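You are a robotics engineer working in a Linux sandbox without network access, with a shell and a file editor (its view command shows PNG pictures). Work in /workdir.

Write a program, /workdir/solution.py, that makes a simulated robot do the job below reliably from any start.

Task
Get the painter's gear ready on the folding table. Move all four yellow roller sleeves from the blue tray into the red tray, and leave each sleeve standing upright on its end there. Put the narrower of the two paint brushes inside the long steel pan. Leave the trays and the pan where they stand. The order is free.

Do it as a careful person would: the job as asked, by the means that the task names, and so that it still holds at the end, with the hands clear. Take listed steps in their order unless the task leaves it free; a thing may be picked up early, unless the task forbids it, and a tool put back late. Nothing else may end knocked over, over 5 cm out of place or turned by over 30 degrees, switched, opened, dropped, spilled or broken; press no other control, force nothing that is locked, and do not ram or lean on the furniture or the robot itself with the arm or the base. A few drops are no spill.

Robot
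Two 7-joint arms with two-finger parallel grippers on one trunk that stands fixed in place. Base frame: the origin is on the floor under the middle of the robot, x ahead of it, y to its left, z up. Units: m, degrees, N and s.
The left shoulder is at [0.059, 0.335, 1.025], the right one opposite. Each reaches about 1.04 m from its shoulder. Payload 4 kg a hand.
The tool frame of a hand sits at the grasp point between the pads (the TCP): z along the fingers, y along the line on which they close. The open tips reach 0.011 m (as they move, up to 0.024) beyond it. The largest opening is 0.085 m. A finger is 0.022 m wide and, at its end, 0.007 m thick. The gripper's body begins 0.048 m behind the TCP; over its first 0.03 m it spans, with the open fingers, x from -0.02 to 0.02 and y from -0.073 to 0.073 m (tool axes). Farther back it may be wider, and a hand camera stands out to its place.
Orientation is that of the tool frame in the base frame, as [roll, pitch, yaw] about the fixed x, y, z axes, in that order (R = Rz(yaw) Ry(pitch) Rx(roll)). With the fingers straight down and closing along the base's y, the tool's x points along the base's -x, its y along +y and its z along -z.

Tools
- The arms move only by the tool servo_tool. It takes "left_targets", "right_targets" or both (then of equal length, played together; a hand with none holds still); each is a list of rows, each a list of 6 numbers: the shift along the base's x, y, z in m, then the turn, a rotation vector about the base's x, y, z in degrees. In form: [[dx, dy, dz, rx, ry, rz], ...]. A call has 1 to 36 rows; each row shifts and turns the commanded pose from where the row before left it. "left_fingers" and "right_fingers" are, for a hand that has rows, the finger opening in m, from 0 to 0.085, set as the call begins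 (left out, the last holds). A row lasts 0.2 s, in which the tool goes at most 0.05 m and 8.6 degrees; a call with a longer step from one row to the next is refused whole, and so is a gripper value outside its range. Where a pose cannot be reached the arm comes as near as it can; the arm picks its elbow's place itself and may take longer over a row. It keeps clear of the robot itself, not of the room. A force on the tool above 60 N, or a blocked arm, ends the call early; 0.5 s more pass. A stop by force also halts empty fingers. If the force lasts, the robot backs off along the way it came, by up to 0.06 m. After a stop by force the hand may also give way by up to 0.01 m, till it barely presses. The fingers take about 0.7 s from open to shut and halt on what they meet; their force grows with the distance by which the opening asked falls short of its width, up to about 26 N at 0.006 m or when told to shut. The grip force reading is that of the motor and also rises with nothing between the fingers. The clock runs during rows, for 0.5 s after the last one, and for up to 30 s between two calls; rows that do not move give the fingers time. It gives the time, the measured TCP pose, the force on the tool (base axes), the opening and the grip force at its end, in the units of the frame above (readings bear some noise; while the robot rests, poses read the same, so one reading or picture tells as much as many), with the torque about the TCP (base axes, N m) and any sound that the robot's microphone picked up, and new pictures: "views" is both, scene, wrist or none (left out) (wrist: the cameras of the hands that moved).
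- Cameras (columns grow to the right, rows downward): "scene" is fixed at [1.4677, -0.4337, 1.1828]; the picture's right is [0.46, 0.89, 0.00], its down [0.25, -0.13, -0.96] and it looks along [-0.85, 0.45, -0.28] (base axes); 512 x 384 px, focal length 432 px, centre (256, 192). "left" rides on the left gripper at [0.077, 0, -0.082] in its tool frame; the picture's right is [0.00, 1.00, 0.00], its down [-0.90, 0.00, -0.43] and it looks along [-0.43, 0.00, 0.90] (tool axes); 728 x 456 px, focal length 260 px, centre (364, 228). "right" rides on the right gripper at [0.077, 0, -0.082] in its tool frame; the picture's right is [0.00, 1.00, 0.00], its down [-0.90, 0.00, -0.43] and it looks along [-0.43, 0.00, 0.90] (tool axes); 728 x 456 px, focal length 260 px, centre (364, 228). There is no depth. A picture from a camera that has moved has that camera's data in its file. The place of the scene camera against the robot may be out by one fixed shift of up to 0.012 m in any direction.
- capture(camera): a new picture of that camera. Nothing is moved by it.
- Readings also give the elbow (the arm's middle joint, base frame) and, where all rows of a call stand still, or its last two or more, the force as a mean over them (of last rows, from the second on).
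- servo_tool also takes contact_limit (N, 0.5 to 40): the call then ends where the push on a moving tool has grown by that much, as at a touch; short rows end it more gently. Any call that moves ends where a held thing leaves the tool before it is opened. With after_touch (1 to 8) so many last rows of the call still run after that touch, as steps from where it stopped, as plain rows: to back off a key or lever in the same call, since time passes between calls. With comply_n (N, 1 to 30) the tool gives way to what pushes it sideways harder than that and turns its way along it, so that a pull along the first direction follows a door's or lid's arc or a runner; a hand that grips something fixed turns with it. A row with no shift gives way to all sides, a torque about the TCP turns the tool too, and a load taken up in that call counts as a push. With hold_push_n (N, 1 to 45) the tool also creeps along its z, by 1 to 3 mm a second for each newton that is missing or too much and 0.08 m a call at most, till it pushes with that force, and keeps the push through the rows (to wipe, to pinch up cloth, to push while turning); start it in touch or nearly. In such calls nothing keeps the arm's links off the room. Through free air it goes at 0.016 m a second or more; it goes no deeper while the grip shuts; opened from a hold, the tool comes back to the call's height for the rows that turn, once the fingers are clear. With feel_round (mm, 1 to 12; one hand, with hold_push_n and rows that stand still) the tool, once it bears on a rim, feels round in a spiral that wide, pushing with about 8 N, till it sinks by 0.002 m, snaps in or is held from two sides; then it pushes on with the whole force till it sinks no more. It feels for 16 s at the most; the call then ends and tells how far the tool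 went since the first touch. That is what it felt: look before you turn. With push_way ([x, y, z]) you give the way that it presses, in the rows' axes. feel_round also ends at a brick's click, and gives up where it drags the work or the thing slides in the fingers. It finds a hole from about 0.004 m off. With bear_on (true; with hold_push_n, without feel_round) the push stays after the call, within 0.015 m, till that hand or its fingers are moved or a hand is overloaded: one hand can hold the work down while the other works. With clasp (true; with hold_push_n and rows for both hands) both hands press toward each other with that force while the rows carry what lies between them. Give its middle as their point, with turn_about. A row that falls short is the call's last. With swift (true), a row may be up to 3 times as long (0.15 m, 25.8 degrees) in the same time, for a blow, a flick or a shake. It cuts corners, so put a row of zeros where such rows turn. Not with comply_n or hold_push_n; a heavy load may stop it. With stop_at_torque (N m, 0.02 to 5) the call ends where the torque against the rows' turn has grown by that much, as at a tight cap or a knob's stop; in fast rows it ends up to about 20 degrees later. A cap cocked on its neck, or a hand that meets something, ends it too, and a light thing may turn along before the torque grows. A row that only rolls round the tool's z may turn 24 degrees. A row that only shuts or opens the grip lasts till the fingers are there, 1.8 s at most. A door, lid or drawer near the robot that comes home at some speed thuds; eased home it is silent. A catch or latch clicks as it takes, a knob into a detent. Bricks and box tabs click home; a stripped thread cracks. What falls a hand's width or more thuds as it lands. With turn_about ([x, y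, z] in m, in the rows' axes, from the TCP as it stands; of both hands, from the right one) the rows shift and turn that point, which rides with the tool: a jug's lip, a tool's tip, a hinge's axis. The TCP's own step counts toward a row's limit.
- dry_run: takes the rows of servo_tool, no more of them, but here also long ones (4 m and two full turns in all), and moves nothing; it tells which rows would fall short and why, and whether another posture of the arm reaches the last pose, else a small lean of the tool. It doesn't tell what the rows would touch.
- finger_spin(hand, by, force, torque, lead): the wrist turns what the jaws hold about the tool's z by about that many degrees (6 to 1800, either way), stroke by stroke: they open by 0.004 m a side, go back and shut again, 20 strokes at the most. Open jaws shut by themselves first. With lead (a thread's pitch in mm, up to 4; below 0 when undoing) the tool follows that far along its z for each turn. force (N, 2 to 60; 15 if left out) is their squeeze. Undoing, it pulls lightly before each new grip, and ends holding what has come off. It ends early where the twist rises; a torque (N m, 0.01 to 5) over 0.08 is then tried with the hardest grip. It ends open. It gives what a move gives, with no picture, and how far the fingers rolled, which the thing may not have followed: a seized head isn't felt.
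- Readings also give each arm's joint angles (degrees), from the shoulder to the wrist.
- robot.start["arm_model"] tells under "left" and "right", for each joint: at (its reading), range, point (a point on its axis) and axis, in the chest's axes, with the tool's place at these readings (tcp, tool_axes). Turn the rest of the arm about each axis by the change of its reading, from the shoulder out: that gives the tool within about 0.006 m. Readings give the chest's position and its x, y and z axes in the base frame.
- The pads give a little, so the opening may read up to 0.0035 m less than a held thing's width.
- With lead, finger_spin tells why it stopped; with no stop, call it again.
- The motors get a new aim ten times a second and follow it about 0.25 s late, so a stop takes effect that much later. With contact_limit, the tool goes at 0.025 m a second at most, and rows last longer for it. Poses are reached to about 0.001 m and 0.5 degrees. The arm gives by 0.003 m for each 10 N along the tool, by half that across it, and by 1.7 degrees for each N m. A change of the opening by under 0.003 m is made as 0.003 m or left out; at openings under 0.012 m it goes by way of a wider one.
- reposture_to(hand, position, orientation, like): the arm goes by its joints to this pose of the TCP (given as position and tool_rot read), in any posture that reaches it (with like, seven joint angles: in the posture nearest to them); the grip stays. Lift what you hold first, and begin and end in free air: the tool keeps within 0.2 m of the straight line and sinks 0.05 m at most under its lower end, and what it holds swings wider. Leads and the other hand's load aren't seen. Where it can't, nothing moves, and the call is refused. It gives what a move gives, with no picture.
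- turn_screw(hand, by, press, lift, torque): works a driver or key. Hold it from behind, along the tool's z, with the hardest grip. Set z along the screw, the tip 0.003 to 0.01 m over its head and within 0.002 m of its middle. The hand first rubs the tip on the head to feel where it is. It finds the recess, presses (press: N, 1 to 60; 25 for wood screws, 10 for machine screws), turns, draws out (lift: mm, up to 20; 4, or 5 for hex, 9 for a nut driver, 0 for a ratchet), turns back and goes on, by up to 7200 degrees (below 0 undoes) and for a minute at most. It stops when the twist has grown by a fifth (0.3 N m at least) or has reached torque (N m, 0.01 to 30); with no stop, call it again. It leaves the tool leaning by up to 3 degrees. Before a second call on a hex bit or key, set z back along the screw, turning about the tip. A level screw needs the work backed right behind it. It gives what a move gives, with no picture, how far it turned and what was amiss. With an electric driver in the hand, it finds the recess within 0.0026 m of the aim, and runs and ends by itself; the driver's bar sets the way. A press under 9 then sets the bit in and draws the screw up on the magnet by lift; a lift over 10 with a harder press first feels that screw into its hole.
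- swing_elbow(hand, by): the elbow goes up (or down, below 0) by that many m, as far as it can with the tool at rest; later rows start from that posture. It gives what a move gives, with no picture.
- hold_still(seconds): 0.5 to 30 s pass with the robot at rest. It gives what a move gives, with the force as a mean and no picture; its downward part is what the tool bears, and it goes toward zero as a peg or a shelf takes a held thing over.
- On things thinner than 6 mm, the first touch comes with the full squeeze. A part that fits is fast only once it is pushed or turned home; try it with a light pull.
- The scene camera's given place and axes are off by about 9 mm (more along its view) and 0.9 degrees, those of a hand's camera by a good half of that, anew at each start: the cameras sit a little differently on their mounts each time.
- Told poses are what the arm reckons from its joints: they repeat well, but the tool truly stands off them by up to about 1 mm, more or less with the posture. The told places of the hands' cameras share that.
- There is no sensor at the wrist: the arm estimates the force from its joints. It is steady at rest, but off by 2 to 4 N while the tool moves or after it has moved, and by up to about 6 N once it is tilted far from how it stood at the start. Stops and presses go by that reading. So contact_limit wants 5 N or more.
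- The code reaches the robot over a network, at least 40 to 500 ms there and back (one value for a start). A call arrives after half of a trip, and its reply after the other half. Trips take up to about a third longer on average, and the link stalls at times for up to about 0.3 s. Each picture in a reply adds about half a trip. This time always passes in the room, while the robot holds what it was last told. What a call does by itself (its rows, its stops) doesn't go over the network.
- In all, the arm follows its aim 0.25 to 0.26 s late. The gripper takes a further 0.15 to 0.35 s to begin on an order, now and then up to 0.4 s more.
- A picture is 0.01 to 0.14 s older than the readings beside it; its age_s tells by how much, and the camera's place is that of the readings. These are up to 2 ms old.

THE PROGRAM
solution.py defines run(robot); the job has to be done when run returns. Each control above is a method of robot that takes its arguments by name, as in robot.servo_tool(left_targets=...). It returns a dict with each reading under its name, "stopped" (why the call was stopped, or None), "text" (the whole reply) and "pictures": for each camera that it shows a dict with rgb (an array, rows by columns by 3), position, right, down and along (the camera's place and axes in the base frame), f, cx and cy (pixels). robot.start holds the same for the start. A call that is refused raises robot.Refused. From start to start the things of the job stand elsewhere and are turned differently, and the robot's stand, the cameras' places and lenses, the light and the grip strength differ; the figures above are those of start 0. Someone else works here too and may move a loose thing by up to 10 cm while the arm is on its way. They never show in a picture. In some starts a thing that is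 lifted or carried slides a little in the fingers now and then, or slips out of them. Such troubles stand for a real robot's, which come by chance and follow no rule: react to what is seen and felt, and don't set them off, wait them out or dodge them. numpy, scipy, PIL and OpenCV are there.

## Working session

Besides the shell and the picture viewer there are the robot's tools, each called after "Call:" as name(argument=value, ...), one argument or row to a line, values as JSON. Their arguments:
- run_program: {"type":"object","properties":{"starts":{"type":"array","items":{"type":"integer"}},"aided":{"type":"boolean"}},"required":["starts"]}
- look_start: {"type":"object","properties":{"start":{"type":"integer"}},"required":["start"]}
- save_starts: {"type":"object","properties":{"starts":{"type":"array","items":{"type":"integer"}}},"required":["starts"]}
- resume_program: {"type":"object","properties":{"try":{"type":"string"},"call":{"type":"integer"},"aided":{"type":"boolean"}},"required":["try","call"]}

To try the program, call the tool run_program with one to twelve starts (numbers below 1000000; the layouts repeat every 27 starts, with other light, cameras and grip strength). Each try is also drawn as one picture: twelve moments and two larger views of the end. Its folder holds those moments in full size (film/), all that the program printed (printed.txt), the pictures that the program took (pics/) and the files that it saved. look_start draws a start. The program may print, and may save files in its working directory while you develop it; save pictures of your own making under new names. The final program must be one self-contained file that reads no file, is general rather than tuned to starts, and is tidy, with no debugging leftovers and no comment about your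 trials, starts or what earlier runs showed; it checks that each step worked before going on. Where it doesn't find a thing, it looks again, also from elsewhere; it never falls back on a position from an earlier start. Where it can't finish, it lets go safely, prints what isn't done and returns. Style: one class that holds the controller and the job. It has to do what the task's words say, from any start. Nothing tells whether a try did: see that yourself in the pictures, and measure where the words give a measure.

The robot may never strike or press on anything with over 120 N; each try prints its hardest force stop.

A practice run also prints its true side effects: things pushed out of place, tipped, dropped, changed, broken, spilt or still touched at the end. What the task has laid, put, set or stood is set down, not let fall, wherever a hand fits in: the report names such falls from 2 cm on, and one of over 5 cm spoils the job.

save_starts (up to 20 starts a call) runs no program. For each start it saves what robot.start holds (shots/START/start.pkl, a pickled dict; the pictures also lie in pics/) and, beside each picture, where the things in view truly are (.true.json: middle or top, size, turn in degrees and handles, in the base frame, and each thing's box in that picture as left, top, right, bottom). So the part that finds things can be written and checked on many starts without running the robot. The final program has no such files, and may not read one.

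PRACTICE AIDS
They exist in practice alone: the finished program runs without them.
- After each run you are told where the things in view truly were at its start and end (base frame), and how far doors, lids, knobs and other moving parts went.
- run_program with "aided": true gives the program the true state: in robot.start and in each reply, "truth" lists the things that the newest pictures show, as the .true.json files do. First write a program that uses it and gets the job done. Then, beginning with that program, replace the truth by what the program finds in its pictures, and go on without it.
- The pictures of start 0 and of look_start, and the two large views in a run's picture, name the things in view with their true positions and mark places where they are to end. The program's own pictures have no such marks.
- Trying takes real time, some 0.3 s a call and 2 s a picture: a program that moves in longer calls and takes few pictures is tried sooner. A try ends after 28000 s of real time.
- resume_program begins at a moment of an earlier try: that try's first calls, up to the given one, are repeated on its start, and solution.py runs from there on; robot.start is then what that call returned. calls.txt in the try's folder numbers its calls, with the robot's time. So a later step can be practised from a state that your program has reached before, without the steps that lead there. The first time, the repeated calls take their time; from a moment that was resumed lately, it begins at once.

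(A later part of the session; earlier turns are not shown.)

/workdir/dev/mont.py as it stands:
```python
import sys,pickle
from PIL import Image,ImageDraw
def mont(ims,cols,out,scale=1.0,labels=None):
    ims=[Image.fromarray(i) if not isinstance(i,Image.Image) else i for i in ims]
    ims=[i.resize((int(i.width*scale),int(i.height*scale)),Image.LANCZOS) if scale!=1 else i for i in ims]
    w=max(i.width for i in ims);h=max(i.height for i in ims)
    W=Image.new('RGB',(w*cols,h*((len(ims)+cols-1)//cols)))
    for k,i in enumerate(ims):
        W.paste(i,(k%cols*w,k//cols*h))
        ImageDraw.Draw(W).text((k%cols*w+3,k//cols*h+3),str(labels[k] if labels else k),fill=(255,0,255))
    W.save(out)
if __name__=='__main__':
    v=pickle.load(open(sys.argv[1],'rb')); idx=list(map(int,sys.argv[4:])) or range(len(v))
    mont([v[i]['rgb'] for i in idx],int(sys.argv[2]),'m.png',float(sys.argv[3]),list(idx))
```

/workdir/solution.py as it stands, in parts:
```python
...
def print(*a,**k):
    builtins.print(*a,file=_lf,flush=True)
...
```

```bash
mkdir -p /workdir/src && cd /workdir
cat > src/00_head.py <<'E'
"""Stand the four roller sleeves in the red tray and lay the narrow brush in the steel pan.

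The hand cameras are calibrated from a first survey. Known shapes are then fitted to their
pictures, and every pick and place is chosen for reach and clearance, looked at again from
close by, and checked afterwards. Lengths are in m and angles in degrees, in the base frame.
"""
from itertools import combinations, product
from types import SimpleNamespace as Record

import cv2
import numpy as np
from scipy.optimize import least_squares
from scipy.spatial.transform import Rotation

HANDS = {"left": 1, "right": -1}
UP = np.array([0.0, 0.0, 1.0])

# Sizes of the things. A container's x runs along its length, from the middle of its foot.
SLEEVE_RADIUS, SLEEVE_BORE, SLEEVE_LENGTH, SLEEVE_COUNT = 0.0283, 0.018, 0.23, 4
TRAY = Record(rim=(0.125, 0.095), foot=(0.125, 0.095), height=0.06, wall=0.005)
PAN = Record(rim=(0.149, 0.054), foot=(0.134, 0.039), height=0.08, wall=0.002)
FLOOR = 0.004
SLOTS = ((-0.064, -0.045), (-0.064, 0.045), (0.064, -0.045), (0.064, 0.045))
# A brush's x runs from its middle toward the bristles; the handle is given as (x, half width).
BRUSH_END, BRUSH_THICKNESS, FERRULE = 0.12, 0.015, (0.026, 0.06)
HANDLE = ((-0.119, 0.007), (-0.041, 0.0118), (0.006, 0.0068))

# The arm and its gripper.
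WRIST_BACK, WRIST_REACH, WIDE_OPEN = 0.31, 0.715, 0.085


def unit(vector):
    return vector / np.linalg.norm(vector, axis=-1, keepdims=True)


def turn(rotation_vector):
    return Rotation.from_rotvec(rotation_vector, degrees=True).as_matrix()


def turn_of(rotation):
    return Rotation.from_matrix(rotation).as_rotvec(degrees=True)


def bearing(vector):
    return float(np.degrees(np.arctan2(vector[1], vector[0])))


def pose_of(position, rotation=np.eye(3)):
    pose = np.eye(4)
    pose[:3, :3], pose[:3, 3] = rotation, position
    return pose


def shifted(pose, shift):
    return pose_of(pose[:3, 3] + shift, pose[:3, :3])


def to_base(pose, points):
    return np.asarray(points) @ pose[:3, :3].T + pose[:3, 3]


def to_local(pose, points):
    return (np.asarray(points) - pose[:3, 3]) @ pose[:3, :3]


def attitude(twist, tilt, toward=None):
    """Fingers down and camera toward `twist`, then tilted toward a bearing (by default the same)."""
    side = np.radians(twist if toward is None else toward)
    swing = turn(tilt * np.array([np.sin(side), -np.cos(side), 0.0]))
    return swing @ turn(twist * UP) @ np.diag([1.0, -1.0, -1.0])


def tilt_of(pose):
    return float(np.degrees(np.arccos(np.clip(-pose[2, 2], -1, 1))))


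def twist_of(pose):
    return bearing((pose[0, 0] - pose[1, 1], pose[1, 0] + pose[0, 1]))


def between(start, end, shares):
    """Poses at these shares of the straight way from one pose to another."""
    shares = np.asarray(shares, float)[:, None]
    poses = np.tile(np.eye(4), (len(shares), 1, 1))
    poses[:, :3, :3] = turn(shares * turn_of(end[:3, :3] @ start[:3, :3].T)) @ start[:3, :3]
    poses[:, :3, 3] = start[:3, 3] + shares * (end[:3, 3] - start[:3, 3])
    return poses


def gap(start, end):
    """Distance and angle between two poses."""
    cosine = (np.sum(end[:3, :3] * start[:3, :3]) - 1) / 2
    return np.linalg.norm(end[:3, 3] - start[:3, 3]), np.degrees(np.arccos(np.clip(cosine, -1, 1)))


E
cat > src/10_motion.py <<'E'
class PainterJob:
    """The controller of both arms, what their cameras have found, and the job itself."""

    def __init__(self, robot):
        self.robot = robot
        self.state = dict(robot.start)
        self.aim = {hand: self.tool(hand) for hand in HANDS}
        chest = np.array(self.state["chest position"])
        arms = self.state["arm_model"]
        self.shoulder = {hand: chest + arms[hand]["point"][1] for hand in HANDS}
        self.mount = {hand: np.zeros(6) for hand in HANDS}
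        self.table = None
        self.red = self.blue = self.pan = self.brush = self.other_brush = None
        self.sleeves = []
        self.clutter = None
        self.load = {hand: None for hand in HANDS}

    # ---------------------------------------------------------------- moving the arms

    def tool(self, hand):
        rotation = Rotation.from_euler("xyz", self.state[hand + "_tool_rot"], degrees=True)
        return pose_of(self.state[hand + "_position"], rotation.as_matrix())

    def opening(self, hand):
        return self.state[hand + "_opening"]

    @staticmethod
    def rows_through(poses):
        return [[*map(float, b[:3, 3] - a[:3, 3]), *map(float, turn_of(b[:3, :3] @ a[:3, :3].T))]
                for a, b in zip(poses, poses[1:])]

    def servo(self, tracks, **options):
        """Play one pose a row for each hand in `tracks`; returns why it stopped, or None."""
        for first in range(0, len(next(iter(tracks.values()))), 36):
            parts = {hand: list(track[first:first + 36]) for hand, track in tracks.items()}
            targets = {hand + "_targets": self.rows_through([self.aim[hand], *part])
                       for hand, part in parts.items()}
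            reply = self.robot.servo_tool(**targets, **options)
            self.state.update(reply)
            stopped = reply["stopped"]
            for hand, part in parts.items():
                off, angle = gap(self.tool(hand), part[-1])
                if not stopped and (off > 0.008 or angle > 3):
                    stopped = "fell short"
                self.aim[hand] = self.tool(hand) if stopped else part[-1]
            if stopped:
                return stopped
        return None

    def track(self, hand, waypoints, step=0.045, at_least=1):
        """One pose a row through the waypoints, easing into and out of each leg."""
        poses, start = [], self.aim[hand]
        for end in waypoints:
            distance, angle = gap(start, end)
            count = max(int(np.ceil(1.5 * max(distance / step, angle / min(8.2, 250 * step)))), at_least)
            share = np.arange(1, count + 1) / count
            poses.extend(between(start, end, share * share * (3 - 2 * share)))
            start = end
        return poses

    def move(self, hand, *waypoints, step=0.045, fingers=None):
        options = {} if fingers is None else {hand + "_fingers": fingers}
        poses = self.track(hand, waypoints, step)
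        return self.servo({hand: poses + poses[-1:]}, **options)

    def move_both(self, goals):
        count = max(len(self.track(hand, [goal])) for hand, goal in goals.items())
        return self.servo({hand: self.track(hand, [goal], at_least=count) + [goal]
                           for hand, goal in goals.items()})

    def feel(self, hand, goal, force=6.0):
        """Go slowly toward the goal; returns why the hand stopped before it, or None."""
        count = int(gap(self.aim[hand], goal)[0] / 0.004) + 1
        track = between(self.aim[hand], goal, np.arange(1, count + 1) / count)
        return self.servo({hand: track}, contact_limit=force)

    def set_fingers(self, hand, opening, rows=5):
        self.servo({hand: [self.aim[hand]] * rows}, **{hand + "_fingers": float(opening)})

    def reachable(self, hand, waypoints):
        """Whether the arm's own controller can follow these waypoints from where it is."""
        rows = self.rows_through([self.aim[hand], *waypoints])
        try:
            return "fall short" not in self.robot.dry_run(**{hand + "_targets": rows})["text"]
        except self.robot.Refused:
            return False

E
cat > src/20_camera.py <<'E'
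    # ---------------------------------------------------------------- cameras

    def snap(self, hand):
        """A new picture of a hand's camera, as a view."""
        picture = self.robot.capture(camera=hand)["pictures"][hand]
        axes = np.array([picture["right"], picture["down"], picture["along"]]).T
        view = Record(hand=hand, rgb=np.asarray(picture["rgb"], np.uint8), f=picture["f"],
                      centre=np.array([picture["cx"], picture["cy"]]) - 0.5,
                      told=pose_of(picture["position"], axes), tool=self.tool(hand),
                      opening=self.opening(hand), maps=None)
        view.pose = view.told @ self.mount_error(self.mount[hand])
        return view

    @staticmethod
    def mount_error(values):
        return pose_of(values[3:] / 1000, turn(values[:3]))

    @staticmethod
    def project(view, points):
        local = to_local(view.pose, points)
        return local[..., :2] / np.maximum(local[..., 2:], 1e-3) * view.f + view.centre

    @staticmethod
    def rays(view, pixels):
        flat = (np.asarray(pixels, float) - view.centre) / view.f
        return unit(np.concatenate([flat, np.ones_like(flat[..., :1])], -1))

    def match_features(self, views):
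        """Rays to the same features in pairs of views: (first view, second view, ray, ray)."""
        detector, found = cv2.SIFT_create(1200, contrastThreshold=0.015), []
        for view in views:
            grey = cv2.GaussianBlur(cv2.cvtColor(view.rgb, cv2.COLOR_RGB2GRAY), (0, 0), 0.6)
            keys, marks = detector.detectAndCompute(grey, self.unhidden(view, margin=0.012))
            found.append((self.rays(view, [np.array(key.pt) - 0.25 for key in keys]), marks)
                         if len(keys) > 2 else None)
        matches = []
        for i, j in combinations(range(len(views)), 2):
            if found[i] and found[j]:
                matches += [(i, j, found[i][0][best.queryIdx], found[j][0][best.trainIdx])
                            for best, second in cv2.BFMatcher().knnMatch(found[i][1], found[j][1], k=2)
                            if best.distance < 0.72 * second.distance]
        return [np.array(column) for column in zip(*matches)]

    def calibrate(self, views):
        """Find how both cameras really sit on their hands, and the table's height."""
        matches = self.match_features(views)
        if not matches:
            return False

        def meet(values):
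            errors = {hand: self.mount_error(part) for hand, part in zip(HANDS, values.reshape(2, 6))}
            poses = np.array([view.told @ errors[view.hand] for view in views])
            first, second = poses[matches[0]], poses[matches[1]]
            a = np.einsum("nij,nj->ni", first[:, :3, :3], matches[2])
            b = np.einsum("nij,nj->ni", second[:, :3, :3], matches[3])
            base, normal = second[:, :3, 3] - first[:, :3, 3], np.cross(a, b)
            spread = np.linalg.norm(normal, axis=1) + 1e-9
            ranges = np.array([np.sum(np.cross(base, ray) * normal, 1) for ray in (b, a)]) / spread ** 2
            miss = np.sum(base * normal, 1) / spread / (np.hypot(*ranges) + 1e-9) * views[0].f
            return miss, first[:, :3, 3] + a * ranges[0][:, None], ranges.min(0), spread

        miss, _, ranges, spread = meet(np.zeros(12))
        sound = (abs(miss) < 15) & (ranges > 0.15) & (ranges < 2) & (spread > 0.05)
        matches = [column[sound] for column in matches]
        values, usual = np.zeros(12), np.tile([0.5, 0.5, 0.5, 4, 4, 8], 2)
        for tolerance in (2.0, 0.4):
            values = least_squares(lambda v: np.r_[meet(v)[0], 0.3 * v / usual], values,
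                                   loss="cauchy", f_scale=tolerance, x_scale=usual).x
        miss, points, _, spread = meet(values)
        good = abs(miss) < 0.7
        heights = points[good & (spread > 0.15) & (points[:, 0] > 0.3) & (points[:, 2] > 0.4), 2]
        hands = np.array([view.hand for view in views])[matches[0][good]]
        if len(heights) < 100 or min(np.sum(hands == hand) for hand in HANDS) < 100:
            return False
        table = heights[np.argmax([np.sum(abs(heights - z) < 0.003) for z in heights])]
        self.table = float(np.median(heights[abs(heights - table) < 0.004]))
        self.mount = dict(zip(HANDS, values.reshape(2, 6)))
        for view in views:
            view.pose = view.told @ self.mount_error(self.mount[view.hand])
        return True

    @staticmethod
    def links(opening):
        """One side of the gripper as bars in the tool frame: (y, z) to (y, z), half width, half depth."""
        swing = np.arcsin((opening / 2 - 0.0055) / 0.0575)
        drive = np.radians(40) - swing
        joint = np.array([opening / 2 + 0.0077, 0.0575 * np.cos(swing) - 0.0775])
        heel = joint + [0.018, -0.0065]
        knuckle = np.array([0.0306, -0.0835]) + 0.0318 * np.array([np.cos(drive - 0.13), np.sin(drive - 0.13)])
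        pad = np.array([opening / 2 + 0.0036, joint[1]])
        return [(pad + [0, 0.008], pad + [0, 0.0412], 0.011, 0.0036),
                (joint + [0.001, 0.018], joint, 0.0135, 0.006),
                (joint + [0.002, 0.012], heel, 0.0135, 0.006),
                (joint, np.array([0.0132, -0.0775]), 0.0195, 0.006),
                (heel, knuckle, 0.011, 0.0055),
                (knuckle, np.array([0.0306, -0.0835]), 0.011, 0.006)]

    def unhidden(self, view, margin=0.002):
        """The pixels of a view that its own gripper doesn't cover."""
        mask = np.full(view.rgb.shape[:2], 255, np.uint8)
        palm = (np.array([0.0, -0.075]), np.array([0.03, -0.075]), 0.03, 0.012)
        for (start, end, width, depth), side in product([*self.links(view.opening), palm], (1, -1)):
            corners = [(x * (width + margin), side * (y + dy * (depth + margin)), z + dz * (depth + margin))
                       for y, z in (start, end) for x, dy, dz in product((-1, 1), repeat=3)]
            pixels = np.clip(self.project(view, to_base(view.tool, corners)), -4000, 4000)
            cv2.fillConvexPoly(mask, cv2.convexHull(np.int32(pixels)), 0)
        return mask

E
cat > src/60_survey.py <<'E'
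    # ---------------------------------------------------------------- the job

    def first_views(self):
        """Turn the cameras to the far side of the hands, taking pictures from changing angles."""
        height = max(self.aim[hand][2, 3] for hand in HANDS)
        self.move_both({hand: shifted(self.aim[hand], (max(height, 1.12) - self.aim[hand][2, 3]) * UP)
                        for hand in HANDS})
        wound = {hand: np.sign(arm["at"][6] * arm["axis"][6][2]) for hand, arm in self.state["arm_model"].items()}
        views = []
        for x, y, twist, tilt in ((0.48, 0.30, 115, 12), (0.54, 0.30, 55, 25), (0.56, 0.38, 0, 48),
                                  (0.62, 0.42, -45, 22), (0.72, 0.27, 0, 38)):
            goals = {hand: pose_of((x, side * y, 1.12), attitude(wound[hand] * twist, tilt, 0))
                     for hand, side in HANDS.items()}
            stopped = self.move_both(goals)
            if stopped:
                raise RuntimeError("the arms were stopped while looking round: " + stopped)
            views += [self.snap(hand) for hand in HANDS]
        return views

E
cat > src/99_run.py <<'E'

def run(robot):
    PainterJob(robot).run()
E
cat > build.sh <<'E'
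#!/bin/bash
cd /workdir; cat src/*.py > job.py; cat job.py "$@" > solution.py
E
chmod +x build.sh
cat > dev/hook.py <<'E'

# ---- dev harness
import pickle, builtins, time
_lf=open('log.txt','w')
def log(*a): builtins.print(*a,file=_lf,flush=True)
class Dev(PainterJob):
    def __init__(s,robot):
        s.views=[]; s.truth=[]; s.tag=''
        cap=robot.capture
        def capture(**k):
            r=cap(**k); s.truth=r.get('truth') or []; return r
        robot.capture=capture
        super().__init__(robot)
    def snap(s,hand):
        v=super().snap(hand); s.views.append(dict(vars(v),truth=s.truth,tag=s.tag,clock=s.state['clock'])); return v
    def servo(s,tracks,**o):
        r=super().servo(tracks,**o)
        for h in tracks:
            T=s.tool(h); log(f"  {s.state['clock']:.1f} {h[0]} n{len(tracks[h])} {np.round(T[:3,3],4).tolist()} tw{twist_of(T):.0f} ti{tilt_of(T):.0f} err{1000*gap(T,tracks[h][-1])[0]:.1f} o{s.opening(h)} g{s.state[h+'_grip_force']} F{s.state[h+'_wrist_force']} j{[round(a) for a in s.state[h+'_joint angles']]}",o or '',(r or '')[:90])
        extra=[l for l in s.state['text'].split('\n') if not l.startswith(('left_','right_','chest','clock','stopped','truth')) and 'joints allow' not in l]
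        if extra: log('   TEXT',str(extra)[:300])
        return r
    def save(s):
        pickle.dump(dict(views=s.views,start={k:v for k,v in s.robot.start.items() if k!='pictures'},mount=s.mount,table=s.table),open('views.pkl','wb'))
    def true(s,name): return [t for t in s.truth if t['name']==name and 'centre' in t]
E
cat > dev/collect.py <<'E'
def run(robot):
    j=Dev(robot); rng=np.random.default_rng(int(robot.start['left_position'][0]*1e4))
    try:
        j.tag='first'; V=j.first_views(); t=time.process_time(); log(j.calibrate(V),j.table,j.mount,time.process_time()-t)
        park=lambda h: pose_of((0.40,HANDS[h]*0.5,1.12),attitude(0,15))
        P=lambda x,y,z,tw,ti: pose_of((x,y,z),attitude(tw,ti))
        j.move('right',park('right')); j.tag='mid'; j.move('left',P(0.6,0.02,1.11,-25,30)); j.snap('left')
        j.move('left',P(0.74,0.15,1.08,-10,38)); j.snap('left'); br=j.true('sash brush')[0]; pan=np.array(j.true('mud pan')[0]['centre'])
        j.move('left',park('left')); h='right'
        j.move(h,P(0.6,-0.02,1.11,25,30)); j.snap(h)
        sl=sorted([np.array(t['centre']) for t in j.true('roller sleeve')],key=lambda c:(round(c[1],2),c[0]))
        red=np.mean(sl,0)-[0,0.28,0]
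        for k,c in enumerate(sl[:2]):
            j.tag='above'; j.move(h,P(c[0],c[1],1.03,0,28),fingers=0.085); j.snap(h)
            j.tag='at'; j.move(h,P(c[0],c[1],0.947,0,28),step=0.025); j.snap(h)
            j.set_fingers(h,0.034); j.set_fingers(h,0.034)
            j.move(h,P(c[0],c[1],1.03,0,28),step=0.02)
            if k==0:
                j.tag='carried'; j.move(h,P(c[0],red[1]-0.064,1.03,0,28),step=0.025); j.snap(h)
                j.move(h,P(c[0],red[1]-0.064,0.967,0,28),step=0.02); j.feel(h,P(c[0],red[1]-0.064,0.94,0,28))
                j.set_fingers(h,0.066); j.set_fingers(h,0.085,2); j.move(h,P(c[0],red[1]-0.064,1.04,0,28),step=0.025)
            else:
                y=c[1]-rng.uniform(0.03,0.25)
                j.move(h,P(c[0],y+0.03,1.03,0,28),step=0.025)
                j.move(h,P(c[0],y-0.05,1.03,0,28),step=0.025,fingers=0.085)
                j.move(h,shifted(j.aim[h],0.07*UP))
        j.tag='fallen'
        for x,y,tw,ti in ((0.55,-0.3,0,25),(0.72,-0.3,0,30),(0.72,-0.05,10,33),(0.55,-0.05,10,25)):
            j.move(h,P(x,y,1.08,tw,ti)); j.snap(h)
        j.move(h,park(h)); h='left'
        j.tag='brush'; j.move(h,P(0.76,0.25,1.05,-10,35)); j.snap(h); br=j.true('sash brush')[0]
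        c=np.array(br['centre']); a=np.radians(br['yaw']); u=np.array([np.cos(a),np.sin(a),0]); g=c-0.05*u
        for tilt in range(0,70,2):
            R=attitude(br['yaw']-180,tilt)
            if np.linalg.norm(g+[0,0,0.05]-0.33*R[:,2]-j.shoulder[h])<0.71: break
        g[2]=0.7415+0.011*np.sin(np.radians(tilt)); G=pose_of(g-0.0245*R[:,2],R)
        j.move(h,shifted(G,-0.1*R[:,2]),fingers=0.045); j.snap(h)
        j.move(h,shifted(G,-0.015*R[:,2]),step=0.02); j.snap(h); j.feel(h,shifted(G,-0.004*UP)); j.move(h,G); j.set_fingers(h,0)
        j.tag='held'; j.move(h,shifted(G,[-0.04,0.02,0.11]),step=0.02); j.snap(h)
        q=P(pan[0],pan[1]-0.03,0.88,-90,tilt); j.move(h,q,step=0.025); j.snap(h)
        j.move(h,P(pan[0]+rng.choice([0,0.04,0.06,0.12]),pan[1]+rng.uniform(-0.08,0.05),0.88,-90+rng.uniform(0,50),tilt),step=0.025); j.set_fingers(h,0.06)
        j.tag='dropped'
        for x,y,tw,ti in ((-0.05,0,0,25),(0.1,0.08,0,30),(0.1,-0.08,0,30)):
            j.move(h,P(pan[0]+x,pan[1]+y,1.03,tw,ti),fingers=0.085); j.snap(h)
        log(j.reachable(h,[shifted(j.aim[h],0.02*UP)]))
        j.move(h,P(0.7,pan[1]+0.1,1.25,0,0)); log(j.state['text']); j.move(h,shifted(j.aim[h],[-0.15,0,0])); log(j.state['text'][:200])
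    finally: j.save()
E
./build.sh dev/hook.py dev/collect.py; python3 -c "import ast;ast.parse(open('solution.py').read())"
```

```text
(no output)
```

Call:
run_program(
  starts=[5,9,12,14,17,18,19,24],
  aided=true,
)

```text
start 5: the program ran to its end; ended at 128 s after 81 calls; force stops 0; side effects: sleeve was dropped, not set down; roller sleeve was let fall 8 cm into its place; picture: runs/007_start5/film.png
truly, at the start (base frame, m): roller sleeve middle [0.595, -0.01, 0.859], turned 0.0 degrees; brass tee bin top [0.64, -0.23, 0.744], turned 0.0 degrees; roller sleeve middle [0.595, 0.11, 0.859], turned 0.0 degrees; roller sleeve middle [0.685, -0.01, 0.859], turned 0.0 degrees; roller sleeve middle [0.685, 0.11, 0.859], turned 0.0 degrees; sash brush middle [0.898, 0.265, 0.748], turned 150.0 degrees; mud pan middle [0.63, 0.38, 0.78], turned 90.0 degrees; brass tee bin middle [0.64, -0.23, 0.77], turned 0.0 degrees; copper elbow bin middle [0.64, 0.05, 0.77], turned 0.0 degrees
truly, at the end (base frame, m): roller sleeve middle [0.6, -0.292, 0.859], turned 0.0 degrees; roller sleeve middle [0.595, 0.11, 0.859], turned 0.0 degrees; roller sleeve middle [0.685, -0.178, 0.859], turned 1.0 degrees; roller sleeve middle [0.685, 0.11, 0.859], turned 0.0 degrees; sash brush middle [0.74, 0.397, 0.748], turned 103.0 degrees; mud pan middle [0.63, 0.38, 0.78], turned 90.0 degrees
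truly, parts that move: left nail slides from 0 (shut) to 26 (open) mm: 0 at the start, 0 to 0 on the way, 0 at the end; heat pump remote power button slides from 0 (shut) to 3 (open) mm: -0 at the start, -0 to -0 on the way, -0 at the end; heat pump remote warmer button slides from 0 (shut) to 3 (open) mm: -0 at the start, -0 to -0 on the way, -0 at the end; heat pump remote cooler button slides from 0 (shut) to 3 (open) mm: -0 at the start, -0 to -0 on the way, -0 at the end

start 9: the program ran to its end; ended at 127 s after 81 calls; force stops 0; side effects: sleeve was dropped, not set down; roller sleeve was let fall 7 cm into its place; picture: runs/007_start9/film.png
truly, at the start (base frame, m): roller sleeve middle [0.595, -0.21, 0.859], turned 0.0 degrees; brass tee bin top [0.64, -0.43, 0.744], turned 0.0 degrees; roller sleeve middle [0.595, -0.09, 0.859], turned 0.0 degrees; roller sleeve middle [0.685, -0.21, 0.859], turned 0.0 degrees; roller sleeve middle [0.685, -0.09, 0.859], turned 0.0 degrees; sash brush middle [0.898, 0.065, 0.748], turned 150.0 degrees; mud pan middle [0.63, 0.18, 0.78], turned 90.0 degrees; brass tee bin middle [0.64, -0.43, 0.77], turned 0.0 degrees; copper elbow bin middle [0.64, -0.15, 0.77], turned 0.0 degrees
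truly, at the end (base frame, m): roller sleeve middle [0.595, -0.493, 0.859], turned 0.0 degrees; brass tee bin top [0.64, -0.43, 0.744], turned 0.0 degrees; roller sleeve middle [0.595, -0.09, 0.859], turned 0.0 degrees; roller sleeve middle [0.689, -0.369, 0.859], turned 1.0 degrees; roller sleeve middle [0.685, -0.09, 0.859], turned 0.0 degrees; sash brush middle [0.892, 0.067, 0.748], turned 150.0 degrees; mud pan middle [0.63, 0.18, 0.78], turned 90.0 degrees; brass tee bin middle [0.64, -0.43, 0.77], turned 0.0 degrees
truly, parts that move: left nail slides from 0 (shut) to 26 (open) mm: 0 at the start, 0 to 0 on the way, 0 at the end; heat pump remote power button slides from 0 (shut) to 3 (open) mm: -0 at the start, -0 to -0 on the way, -0 at the end

start 12: the program ran to its end; ended at 130 s after 81 calls; force stops 0; side effects: sleeve was dropped, not set down; roller sleeve was let fall 7 cm into its place; picture: runs/007_start12/film.png
truly, at the start (base frame, m): roller sleeve middle [0.645, -0.16, 0.859], turned 0.0 degrees; brass tee bin top [0.69, -0.38, 0.744], turned 0.0 degrees; roller sleeve middle [0.645, -0.04, 0.859], turned 0.0 degrees; roller sleeve middle [0.735, -0.16, 0.859], turned 0.0 degrees; roller sleeve middle [0.735, -0.04, 0.859], turned 0.0 degrees; sash brush middle [0.948, 0.115, 0.748], turned 150.0 degrees; mud pan middle [0.68, 0.23, 0.78], turned 90.0 degrees
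truly, at the end (base frame, m): roller sleeve middle [0.645, -0.444, 0.859], turned 0.0 degrees; brass tee bin top [0.69, -0.38, 0.744], turned 0.0 degrees; roller sleeve middle [0.645, -0.04, 0.859], turned 0.0 degrees; roller sleeve middle [0.734, -0.389, 0.859], turned 0.0 degrees; roller sleeve middle [0.735, -0.04, 0.859], turned 0.0 degrees; sash brush middle [0.668, 0.221, 0.752], turned 84.0 degrees; mud pan middle [0.68, 0.23, 0.78], turned 90.0 degrees
truly, parts that move: heat pump remote power button slides from 0 (shut) to 3 (open) mm: -0 at the start, -0 to -0 on the way, -0 at the end; heat pump remote warmer button slides from 0 (shut) to 3 (open) mm: -0 at the start, -0 to -0 on the way, -0 at the end

start 14: the program ran to its end; ended at 143 s after 81 calls; force stops 0; side effects: sleeve was dropped, not set down; roller sleeve was let fall 8 cm into its place; picture: runs/007_start14/film.png
truly, at the start (base frame, m): roller sleeve middle [0.595, -0.11, 0.859], turned 0.0 degrees; brass tee bin top [0.64, -0.33, 0.744], turned 0.0 degrees; roller sleeve middle [0.595, 0.01, 0.859], turned 0.0 degrees; roller sleeve middle [0.685, -0.11, 0.859], turned 0.0 degrees; roller sleeve middle [0.685, 0.01, 0.859], turned 0.0 degrees; sash brush middle [0.898, 0.165, 0.748], turned 150.0 degrees; mud pan middle [0.63, 0.28, 0.78], turned 90.0 degrees; brass tee bin middle [0.64, -0.33, 0.77], turned 0.0 degrees; copper elbow bin middle [0.64, -0.05, 0.77], turned 0.0 degrees
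truly, at the end (base frame, m): roller sleeve middle [0.596, -0.394, 0.859], turned 0.0 degrees; brass tee bin top [0.64, -0.33, 0.744], turned 0.0 degrees; roller sleeve middle [0.595, 0.01, 0.859], turned 0.0 degrees; roller sleeve middle [0.685, -0.343, 0.859], turned 0.0 degrees; roller sleeve middle [0.685, 0.01, 0.859], turned 0.0 degrees; sash brush middle [0.638, 0.292, 0.752], turned 91.0 degrees; mud pan middle [0.63, 0.28, 0.78], turned 90.0 degrees
truly, parts that move: left nail slides from 0 (shut) to 26 (open) mm: 0 at the start, 0 to 0 on the way, 0 at the end; heat pump remote power button slides from 0 (shut) to 3 (open) mm: -0 at the start, -0 to -0 on the way, -0 at the end

start 17: the program ran to its end; ended at 149 s after 81 calls; force stops 0; side effects: sleeve was dropped, not set down; roller sleeve was let fall 6 cm into its place; picture: runs/007_start17/film.png
truly, at the start (base frame, m): roller sleeve middle [0.595, -0.11, 0.859], turned 0.0 degrees; brass tee bin top [0.64, -0.33, 0.744], turned 0.0 degrees; roller sleeve middle [0.595, 0.01, 0.859], turned 0.0 degrees; roller sleeve middle [0.685, -0.11, 0.859], turned 0.0 degrees; roller sleeve middle [0.685, 0.01, 0.859], turned 0.0 degrees; sash brush middle [0.898, 0.165, 0.748], turned 150.0 degrees; mud pan middle [0.63, 0.28, 0.78], turned 90.0 degrees; brass tee bin middle [0.64, -0.33, 0.77], turned 0.0 degrees; copper elbow bin middle [0.64, -0.05, 0.77], turned 0.0 degrees
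truly, at the end (base frame, m): roller sleeve middle [0.596, -0.393, 0.859], turned 0.0 degrees; roller sleeve middle [0.595, 0.01, 0.859], turned 0.0 degrees; roller sleeve middle [0.686, -0.3, 0.859], turned 0.0 degrees; roller sleeve middle [0.685, 0.01, 0.859], turned 0.0 degrees; sash brush middle [0.818, 0.282, 0.748], turned 87.0 degrees; mud pan middle [0.63, 0.28, 0.78], turned 90.0 degrees
truly, parts that move: left nail slides from 0 (shut) to 26 (open) mm: 0 at the start, 0 to 0 on the way, 0 at the end; heat pump remote power button slides from 0 (shut) to 3 (open) mm: -0 at the start, -0 to -0 on the way, -0 at the end

start 18: the program ran to its end; ended at 137 s after 81 calls; force stops 0; side effects: sleeve tipped; picture: runs/007_start18/film.png
truly, at the start (base frame, m): roller sleeve middle [0.595, -0.01, 0.859], turned 0.0 degrees; brass tee bin top [0.64, -0.23, 0.744], turned 0.0 degrees; roller sleeve middle [0.595, 0.11, 0.859], turned 0.0 degrees; roller sleeve middle [0.685, -0.01, 0.859], turned 0.0 degrees; roller sleeve middle [0.685, 0.11, 0.859], turned 0.0 degrees; sash brush middle [0.898, 0.265, 0.748], turned 150.0 degrees; mud pan middle [0.63, 0.38, 0.78], turned 90.0 degrees; brass tee bin middle [0.64, -0.23, 0.77], turned 0.0 degrees; copper elbow bin middle [0.64, 0.05, 0.77], turned 0.0 degrees
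truly, at the end (base frame, m): roller sleeve middle [0.596, -0.293, 0.859], turned 0.0 degrees; brass tee bin top [0.64, -0.231, 0.744], turned 0.0 degrees; roller sleeve middle [0.595, 0.11, 0.859], turned 0.0 degrees; roller sleeve middle [0.698, -0.257, 0.802], turned -40.0 degrees; roller sleeve middle [0.685, 0.11, 0.859], turned 0.0 degrees; sash brush middle [0.75, 0.36, 0.748], turned 90.0 degrees; mud pan middle [0.63, 0.38, 0.78], turned 90.0 degrees
truly, parts that move: left nail slides from 0 (shut) to 26 (open) mm: 0 at the start, 0 to 0 on the way, 0 at the end; heat pump remote power button slides from 0 (shut) to 3 (open) mm: -0 at the start, -0 to -0 on the way, -0 at the end; heat pump remote warmer button slides from 0 (shut) to 3 (open) mm: -0 at the start, -0 to -0 on the way, -0 at the end; heat pump remote cooler button slides from 0 (shut) to 3 (open) mm: -0 at the start, -0 to -0 on the way, -0 at the end

start 19: the program ran to its end; ended at 156 s after 81 calls; force stops 0; side effects: sleeve was dropped, not set down; roller sleeve was let fall 8 cm into its place; picture: runs/007_start19/film.png
truly, at the start (base frame, m): roller sleeve middle [0.595, -0.11, 0.859], turned 0.0 degrees; brass tee bin top [0.64, -0.33, 0.744], turned 0.0 degrees; roller sleeve middle [0.595, 0.01, 0.859], turned 0.0 degrees; roller sleeve middle [0.685, -0.11, 0.859], turned 0.0 degrees; roller sleeve middle [0.685, 0.01, 0.859], turned 0.0 degrees; sash brush middle [0.898, 0.165, 0.748], turned 150.0 degrees; mud pan middle [0.63, 0.28, 0.78], turned 90.0 degrees; copper elbow bin middle [0.64, -0.05, 0.77], turned 0.0 degrees; brass tee bin middle [0.64, -0.33, 0.77], turned 0.0 degrees
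truly, at the end (base frame, m): roller sleeve middle [0.595, -0.394, 0.859], turned 0.0 degrees; brass tee bin top [0.64, -0.33, 0.744], turned 0.0 degrees; roller sleeve middle [0.595, 0.01, 0.859], turned 0.0 degrees; roller sleeve middle [0.686, -0.255, 0.859], turned 1.0 degrees; roller sleeve middle [0.685, 0.01, 0.859], turned 0.0 degrees; sash brush middle [0.644, 0.245, 0.787], turned 96.0 degrees; mud pan middle [0.631, 0.28, 0.78], turned 90.0 degrees
truly, parts that move: left nail slides from 0 (shut) to 26 (open) mm: 0 at the start, 0 to 0 on the way, 0 at the end; heat pump remote power button slides from 0 (shut) to 3 (open) mm: -0 at the start, -0 to -0 on the way, -0 at the end

start 24: the program ran to its end; ended at 138 s after 81 calls; force stops 0; side effects: sleeve tipped; sleeve was dropped, not set down; picture: runs/007_start24/film.png
truly, at the start (base frame, m): roller sleeve middle [0.595, -0.11, 0.859], turned 0.0 degrees; brass tee bin top [0.64, -0.33, 0.744], turned 0.0 degrees; roller sleeve middle [0.595, 0.01, 0.859], turned 0.0 degrees; roller sleeve middle [0.685, -0.11, 0.859], turned 0.0 degrees; roller sleeve middle [0.685, 0.01, 0.859], turned 0.0 degrees; sash brush middle [0.898, 0.165, 0.748], turned 150.0 degrees; mud pan middle [0.63, 0.28, 0.78], turned 90.0 degrees; brass tee bin middle [0.64, -0.33, 0.77], turned 0.0 degrees
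truly, at the end (base frame, m): roller sleeve middle [0.596, -0.394, 0.859], turned 0.0 degrees; roller sleeve middle [0.595, 0.01, 0.859], turned 0.0 degrees; roller sleeve middle [0.686, -0.302, 0.802], turned 0.0 degrees; roller sleeve middle [0.685, 0.01, 0.859], turned 0.0 degrees; sash brush middle [0.662, 0.327, 0.827], turned 104.0 degrees; mud pan middle [0.63, 0.28, 0.78], turned 90.0 degrees
truly, parts that move: left nail slides from 0 (shut) to 26 (open) mm: 0 at the start, 0 to 0 on the way, 0 at the end; heat pump remote power button slides from 0 (shut) to 3 (open) mm: -0 at the start, -0 to -0 on the way, -0 at the end; heat pump remote warmer button slides from 0 (shut) to 3 (open) mm: -0 at the start, -0 to -0 on the way, -0 at the end; heat pump remote cooler button slides from 0 (shut) to 3 (open) mm: -0 at the start, -0 to -0 on the way, -0 at the end
```

```bash
cd /workdir; grep -h "^True \|^False " runs/007*/log.txt | tr -d '\n' | sed 's/True/\nTrue/g; s/array//g; s/\([0-9]\.[0-9][0-9][0-9][0-9]\)[0-9]*/\1/g; s/  */ /g' | cut -c1-200; echo; grep -h "0.034}" runs/007*/log.txt | awk '{print $10,$11}' | tr '\n' ';'; echo; grep -h TEXT runs/007*/log.txt | sort | uniq -c | cut -c1-250| tail -8; tail -42 runs/007_start9/log.txt | cut -c1-230 | grep -v "^right_\|^left_\|^chest"; cat > dev/show.py <<'E'
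import sys,pickle; sys.path.insert(0,'dev')
from mont import mont
ims=[];lab=[]
for a in sys.argv[3:]:
    d,idx=a.split(':'); V=pickle.load(open(f'runs/{d}/views.pkl','rb'))['views']
    for i in idx.split(','): ims.append(V[int(i)]['rgb']); lab.append(f"{d}:{i} {V[int(i)]['tag']}")
mont(ims,int(sys.argv[1]),'m.png',float(sys.argv[2]),lab)
E
python3 dev/show.py 3 0.75 007_start18:0,1,6,7,8,9,18,19,20 007_start24:20,28,29 007_start19:8,28,29 007_start14:8,12,19
```

```text
True 0.7395 {'left': ([-0.0875, 0.2964, 0.5736, -1.0291, 3.9897,
True 0.7384 {'left': ([ 0.0717, 0.3520 , 0.2431, 3.1095,
True 0.7392 {'left': ([ 0.3438 , -0.5157, 0.2403 , 0.8325, 1.3931,
True 0.7399 {'left': ([-0.0211, 0.3376, 0.4064, -0.1502, 0.8762,
True 0.7414 {'left': ([-0.2461, -0.4217, -0.6990, -6.0881 , -1.7978,
True 0.7388 {'left': ([ 0.1233, -0.2654, -0.4687, 4.5013, -2.6170,
True 0.7410 {'left': ([-0.4152, 0.3116, 0.1456, -0.4574, -1.8060,
True 0.7389 {'left': ([-0.0619, -0.3685, -0.0761, 3.5642, 1.0348,

o0.037 g7.2;o0.037 g7.0;o0.0363 g7.6;o0.0363 g7.7;o0.0359 g7.4;o0.0359 g7.8;o0.0359 g7.8;o0.0359 g7.8;o0.036 g7.4;o0.036 g7.9;o0.0364 g7.1;o0.036 g7.7;o0.036 g7.5;o0.036 g7.8;o0.0364 g7.7;o0.0364 g7.5;o0.0374 g6.5;o0.0374 g6.5;o0.0371 g6.7;o0.0371 g6.7;o0.036 g7.0;o0.0356 g8.1;o0.036 g7.1;o0.036 g7.4;o0.0348 g8.8;o0.03 g19.6;o0.0356 g6.5;o0.0352 g8.1;o0.0361 g7.8;o0.0361 g7.4;o0.0361 g7.9;o0.0361 g7.5;
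      1    TEXT ['left hand out of reach, approached as far as the arm can: row 6 (row 6: joint 4 at its end (1 is at the shoulder); short by 0.011 m and 1.0 degrees)']
      2    TEXT ['left hand out of reach, approached as far as the arm can: row 6 (row 6: joint 4 at its end (1 is at the shoulder); short by 0.012 m and 1.0 degrees)']
      1    TEXT ['left hand out of reach, approached as far as the arm can: row 6 (row 6: joint 4 at its end (1 is at the shoulder); short by 0.013 m and 1.0 degrees)']
      1    TEXT ['left hand out of reach, approached as far as the arm can: row 6 (row 6: joint 4 at its end (1 is at the shoulder); short by 0.015 m and 2.0 degrees)']
      1    TEXT ['left hand out of reach, approached as far as the arm can: row 6 (row 6: joint 4 at its end (1 is at the shoulder); short by 0.016 m and 2.0 degrees)']
      1    TEXT ['left hand out of reach, approached as far as the arm can: row 6 (row 6: joint 4 at its end (1 is at the shoulder); short by 0.024 m and 3.0 degrees)']
      1    TEXT ['left hand out of reach, approached as far as the arm can: row 6 (row 6: joint 4 at its end (1 is at the shoulder); short by 0.037 m and 4.0 degrees)']
  101.9 l n2 [0.9272, 0.0479, 0.7665] tw-30 ti44 err0.9 o0.0453 g0.0 F[-2.1, -0.4, -1.1] j[8, 81, -24, 33, 13, 26, 17]  
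  104.1 l n5 [0.927, 0.0479, 0.7666] tw-30 ti44 err0.8 o0.0221 g26.8 F[-0.3, -0.3, 0.7] j[8, 80, -24, 34, 13, 26, 17] {'left_fingers': 0.0} 
  105.8 l n10 [0.901, 0.0612, 0.8343] tw-30 ti44 err45.4 o0.0 g22.5 F[-1.2, -1.4, -1.0] j[6, 69, -23, 47, 13, 24, 14]  stopped in row 6 (left hand): the held thing left the tool; the commanded pose is now the 
  110.3 l n19 [0.6304, 0.15, 0.8798] tw-90 ti44 err0.4 o0.0 g21.5 F[0.8, -2.1, 0.7] j[-32, 68, -66, 76, 18, 54, 75]  
  113.1 l n11 [0.7506, 0.1657, 0.8805] tw-52 ti44 err1.0 o0.0 g21.7 F[-1.0, -0.3, 0.0] j[-25, 60, -50, 80, 13, 24, 46]  
  115.5 l n5 [0.7507, 0.1658, 0.8796] tw-52 ti44 err1.0 o0.0605 g0.1 F[-0.7, -0.7, 0.5] j[-25, 60, -50, 80, 13, 24, 46] {'left_fingers': 0.06} 
  118.5 l n12 [0.5801, 0.18, 1.0304] tw-0 ti25 err0.4 o0.0851 g0.0 F[-0.2, -0.6, -1.5] j[19, 17, -2, 94, 13, 46, -28] {'left_fingers': 0.085} 
  120.5 l n7 [0.7305, 0.2593, 1.0302] tw0 ti30 err0.9 o0.0851 g0.0 F[-1.2, 0.5, -0.9] j[5, 32, -5, 74, 10, 45, -14] {'left_fingers': 0.085} 
  122.6 l n7 [0.7298, 0.0993, 1.0292] tw0 ti30 err1.1 o0.0851 g0.1 F[-0.9, 1.5, -0.8] j[24, 38, 0, 63, 15, 53, -31] {'left_fingers': 0.085} 
True
  125.2 l n11 [0.7127, 0.2016, 1.154] tw-0 ti13 err124.6 o0.0851 g0.3 F[1.1, 0.8, -1.4] j[12, 53, -3, 3, 6, 111, -11]  fell short
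   TEXT ['left hand out of reach, approached as far as the arm can: row 6 (row 6: joint 4 at its end (1 is at the shoulder); short by 0.024 m and 3.0 degrees)']
clock: 125.2
left hand out of reach, approached as far as the arm can: row 6 (row 6: joint 4 at its end (1 is at the shoulder); short by 0.024 m and 3.0 degrees)
left joints allow a turn about the tool's z of: [180.0, -160.0]
  127.3 l n7 [0.5621, 0.2013, 1.1537] tw-0 ti13 err0.7 o0.0851 g0.0 F[1.0, 1.2, -0.7] j[17, 19, 2, 65, 3, 83, -16]  
clock: 127.3
lef
```

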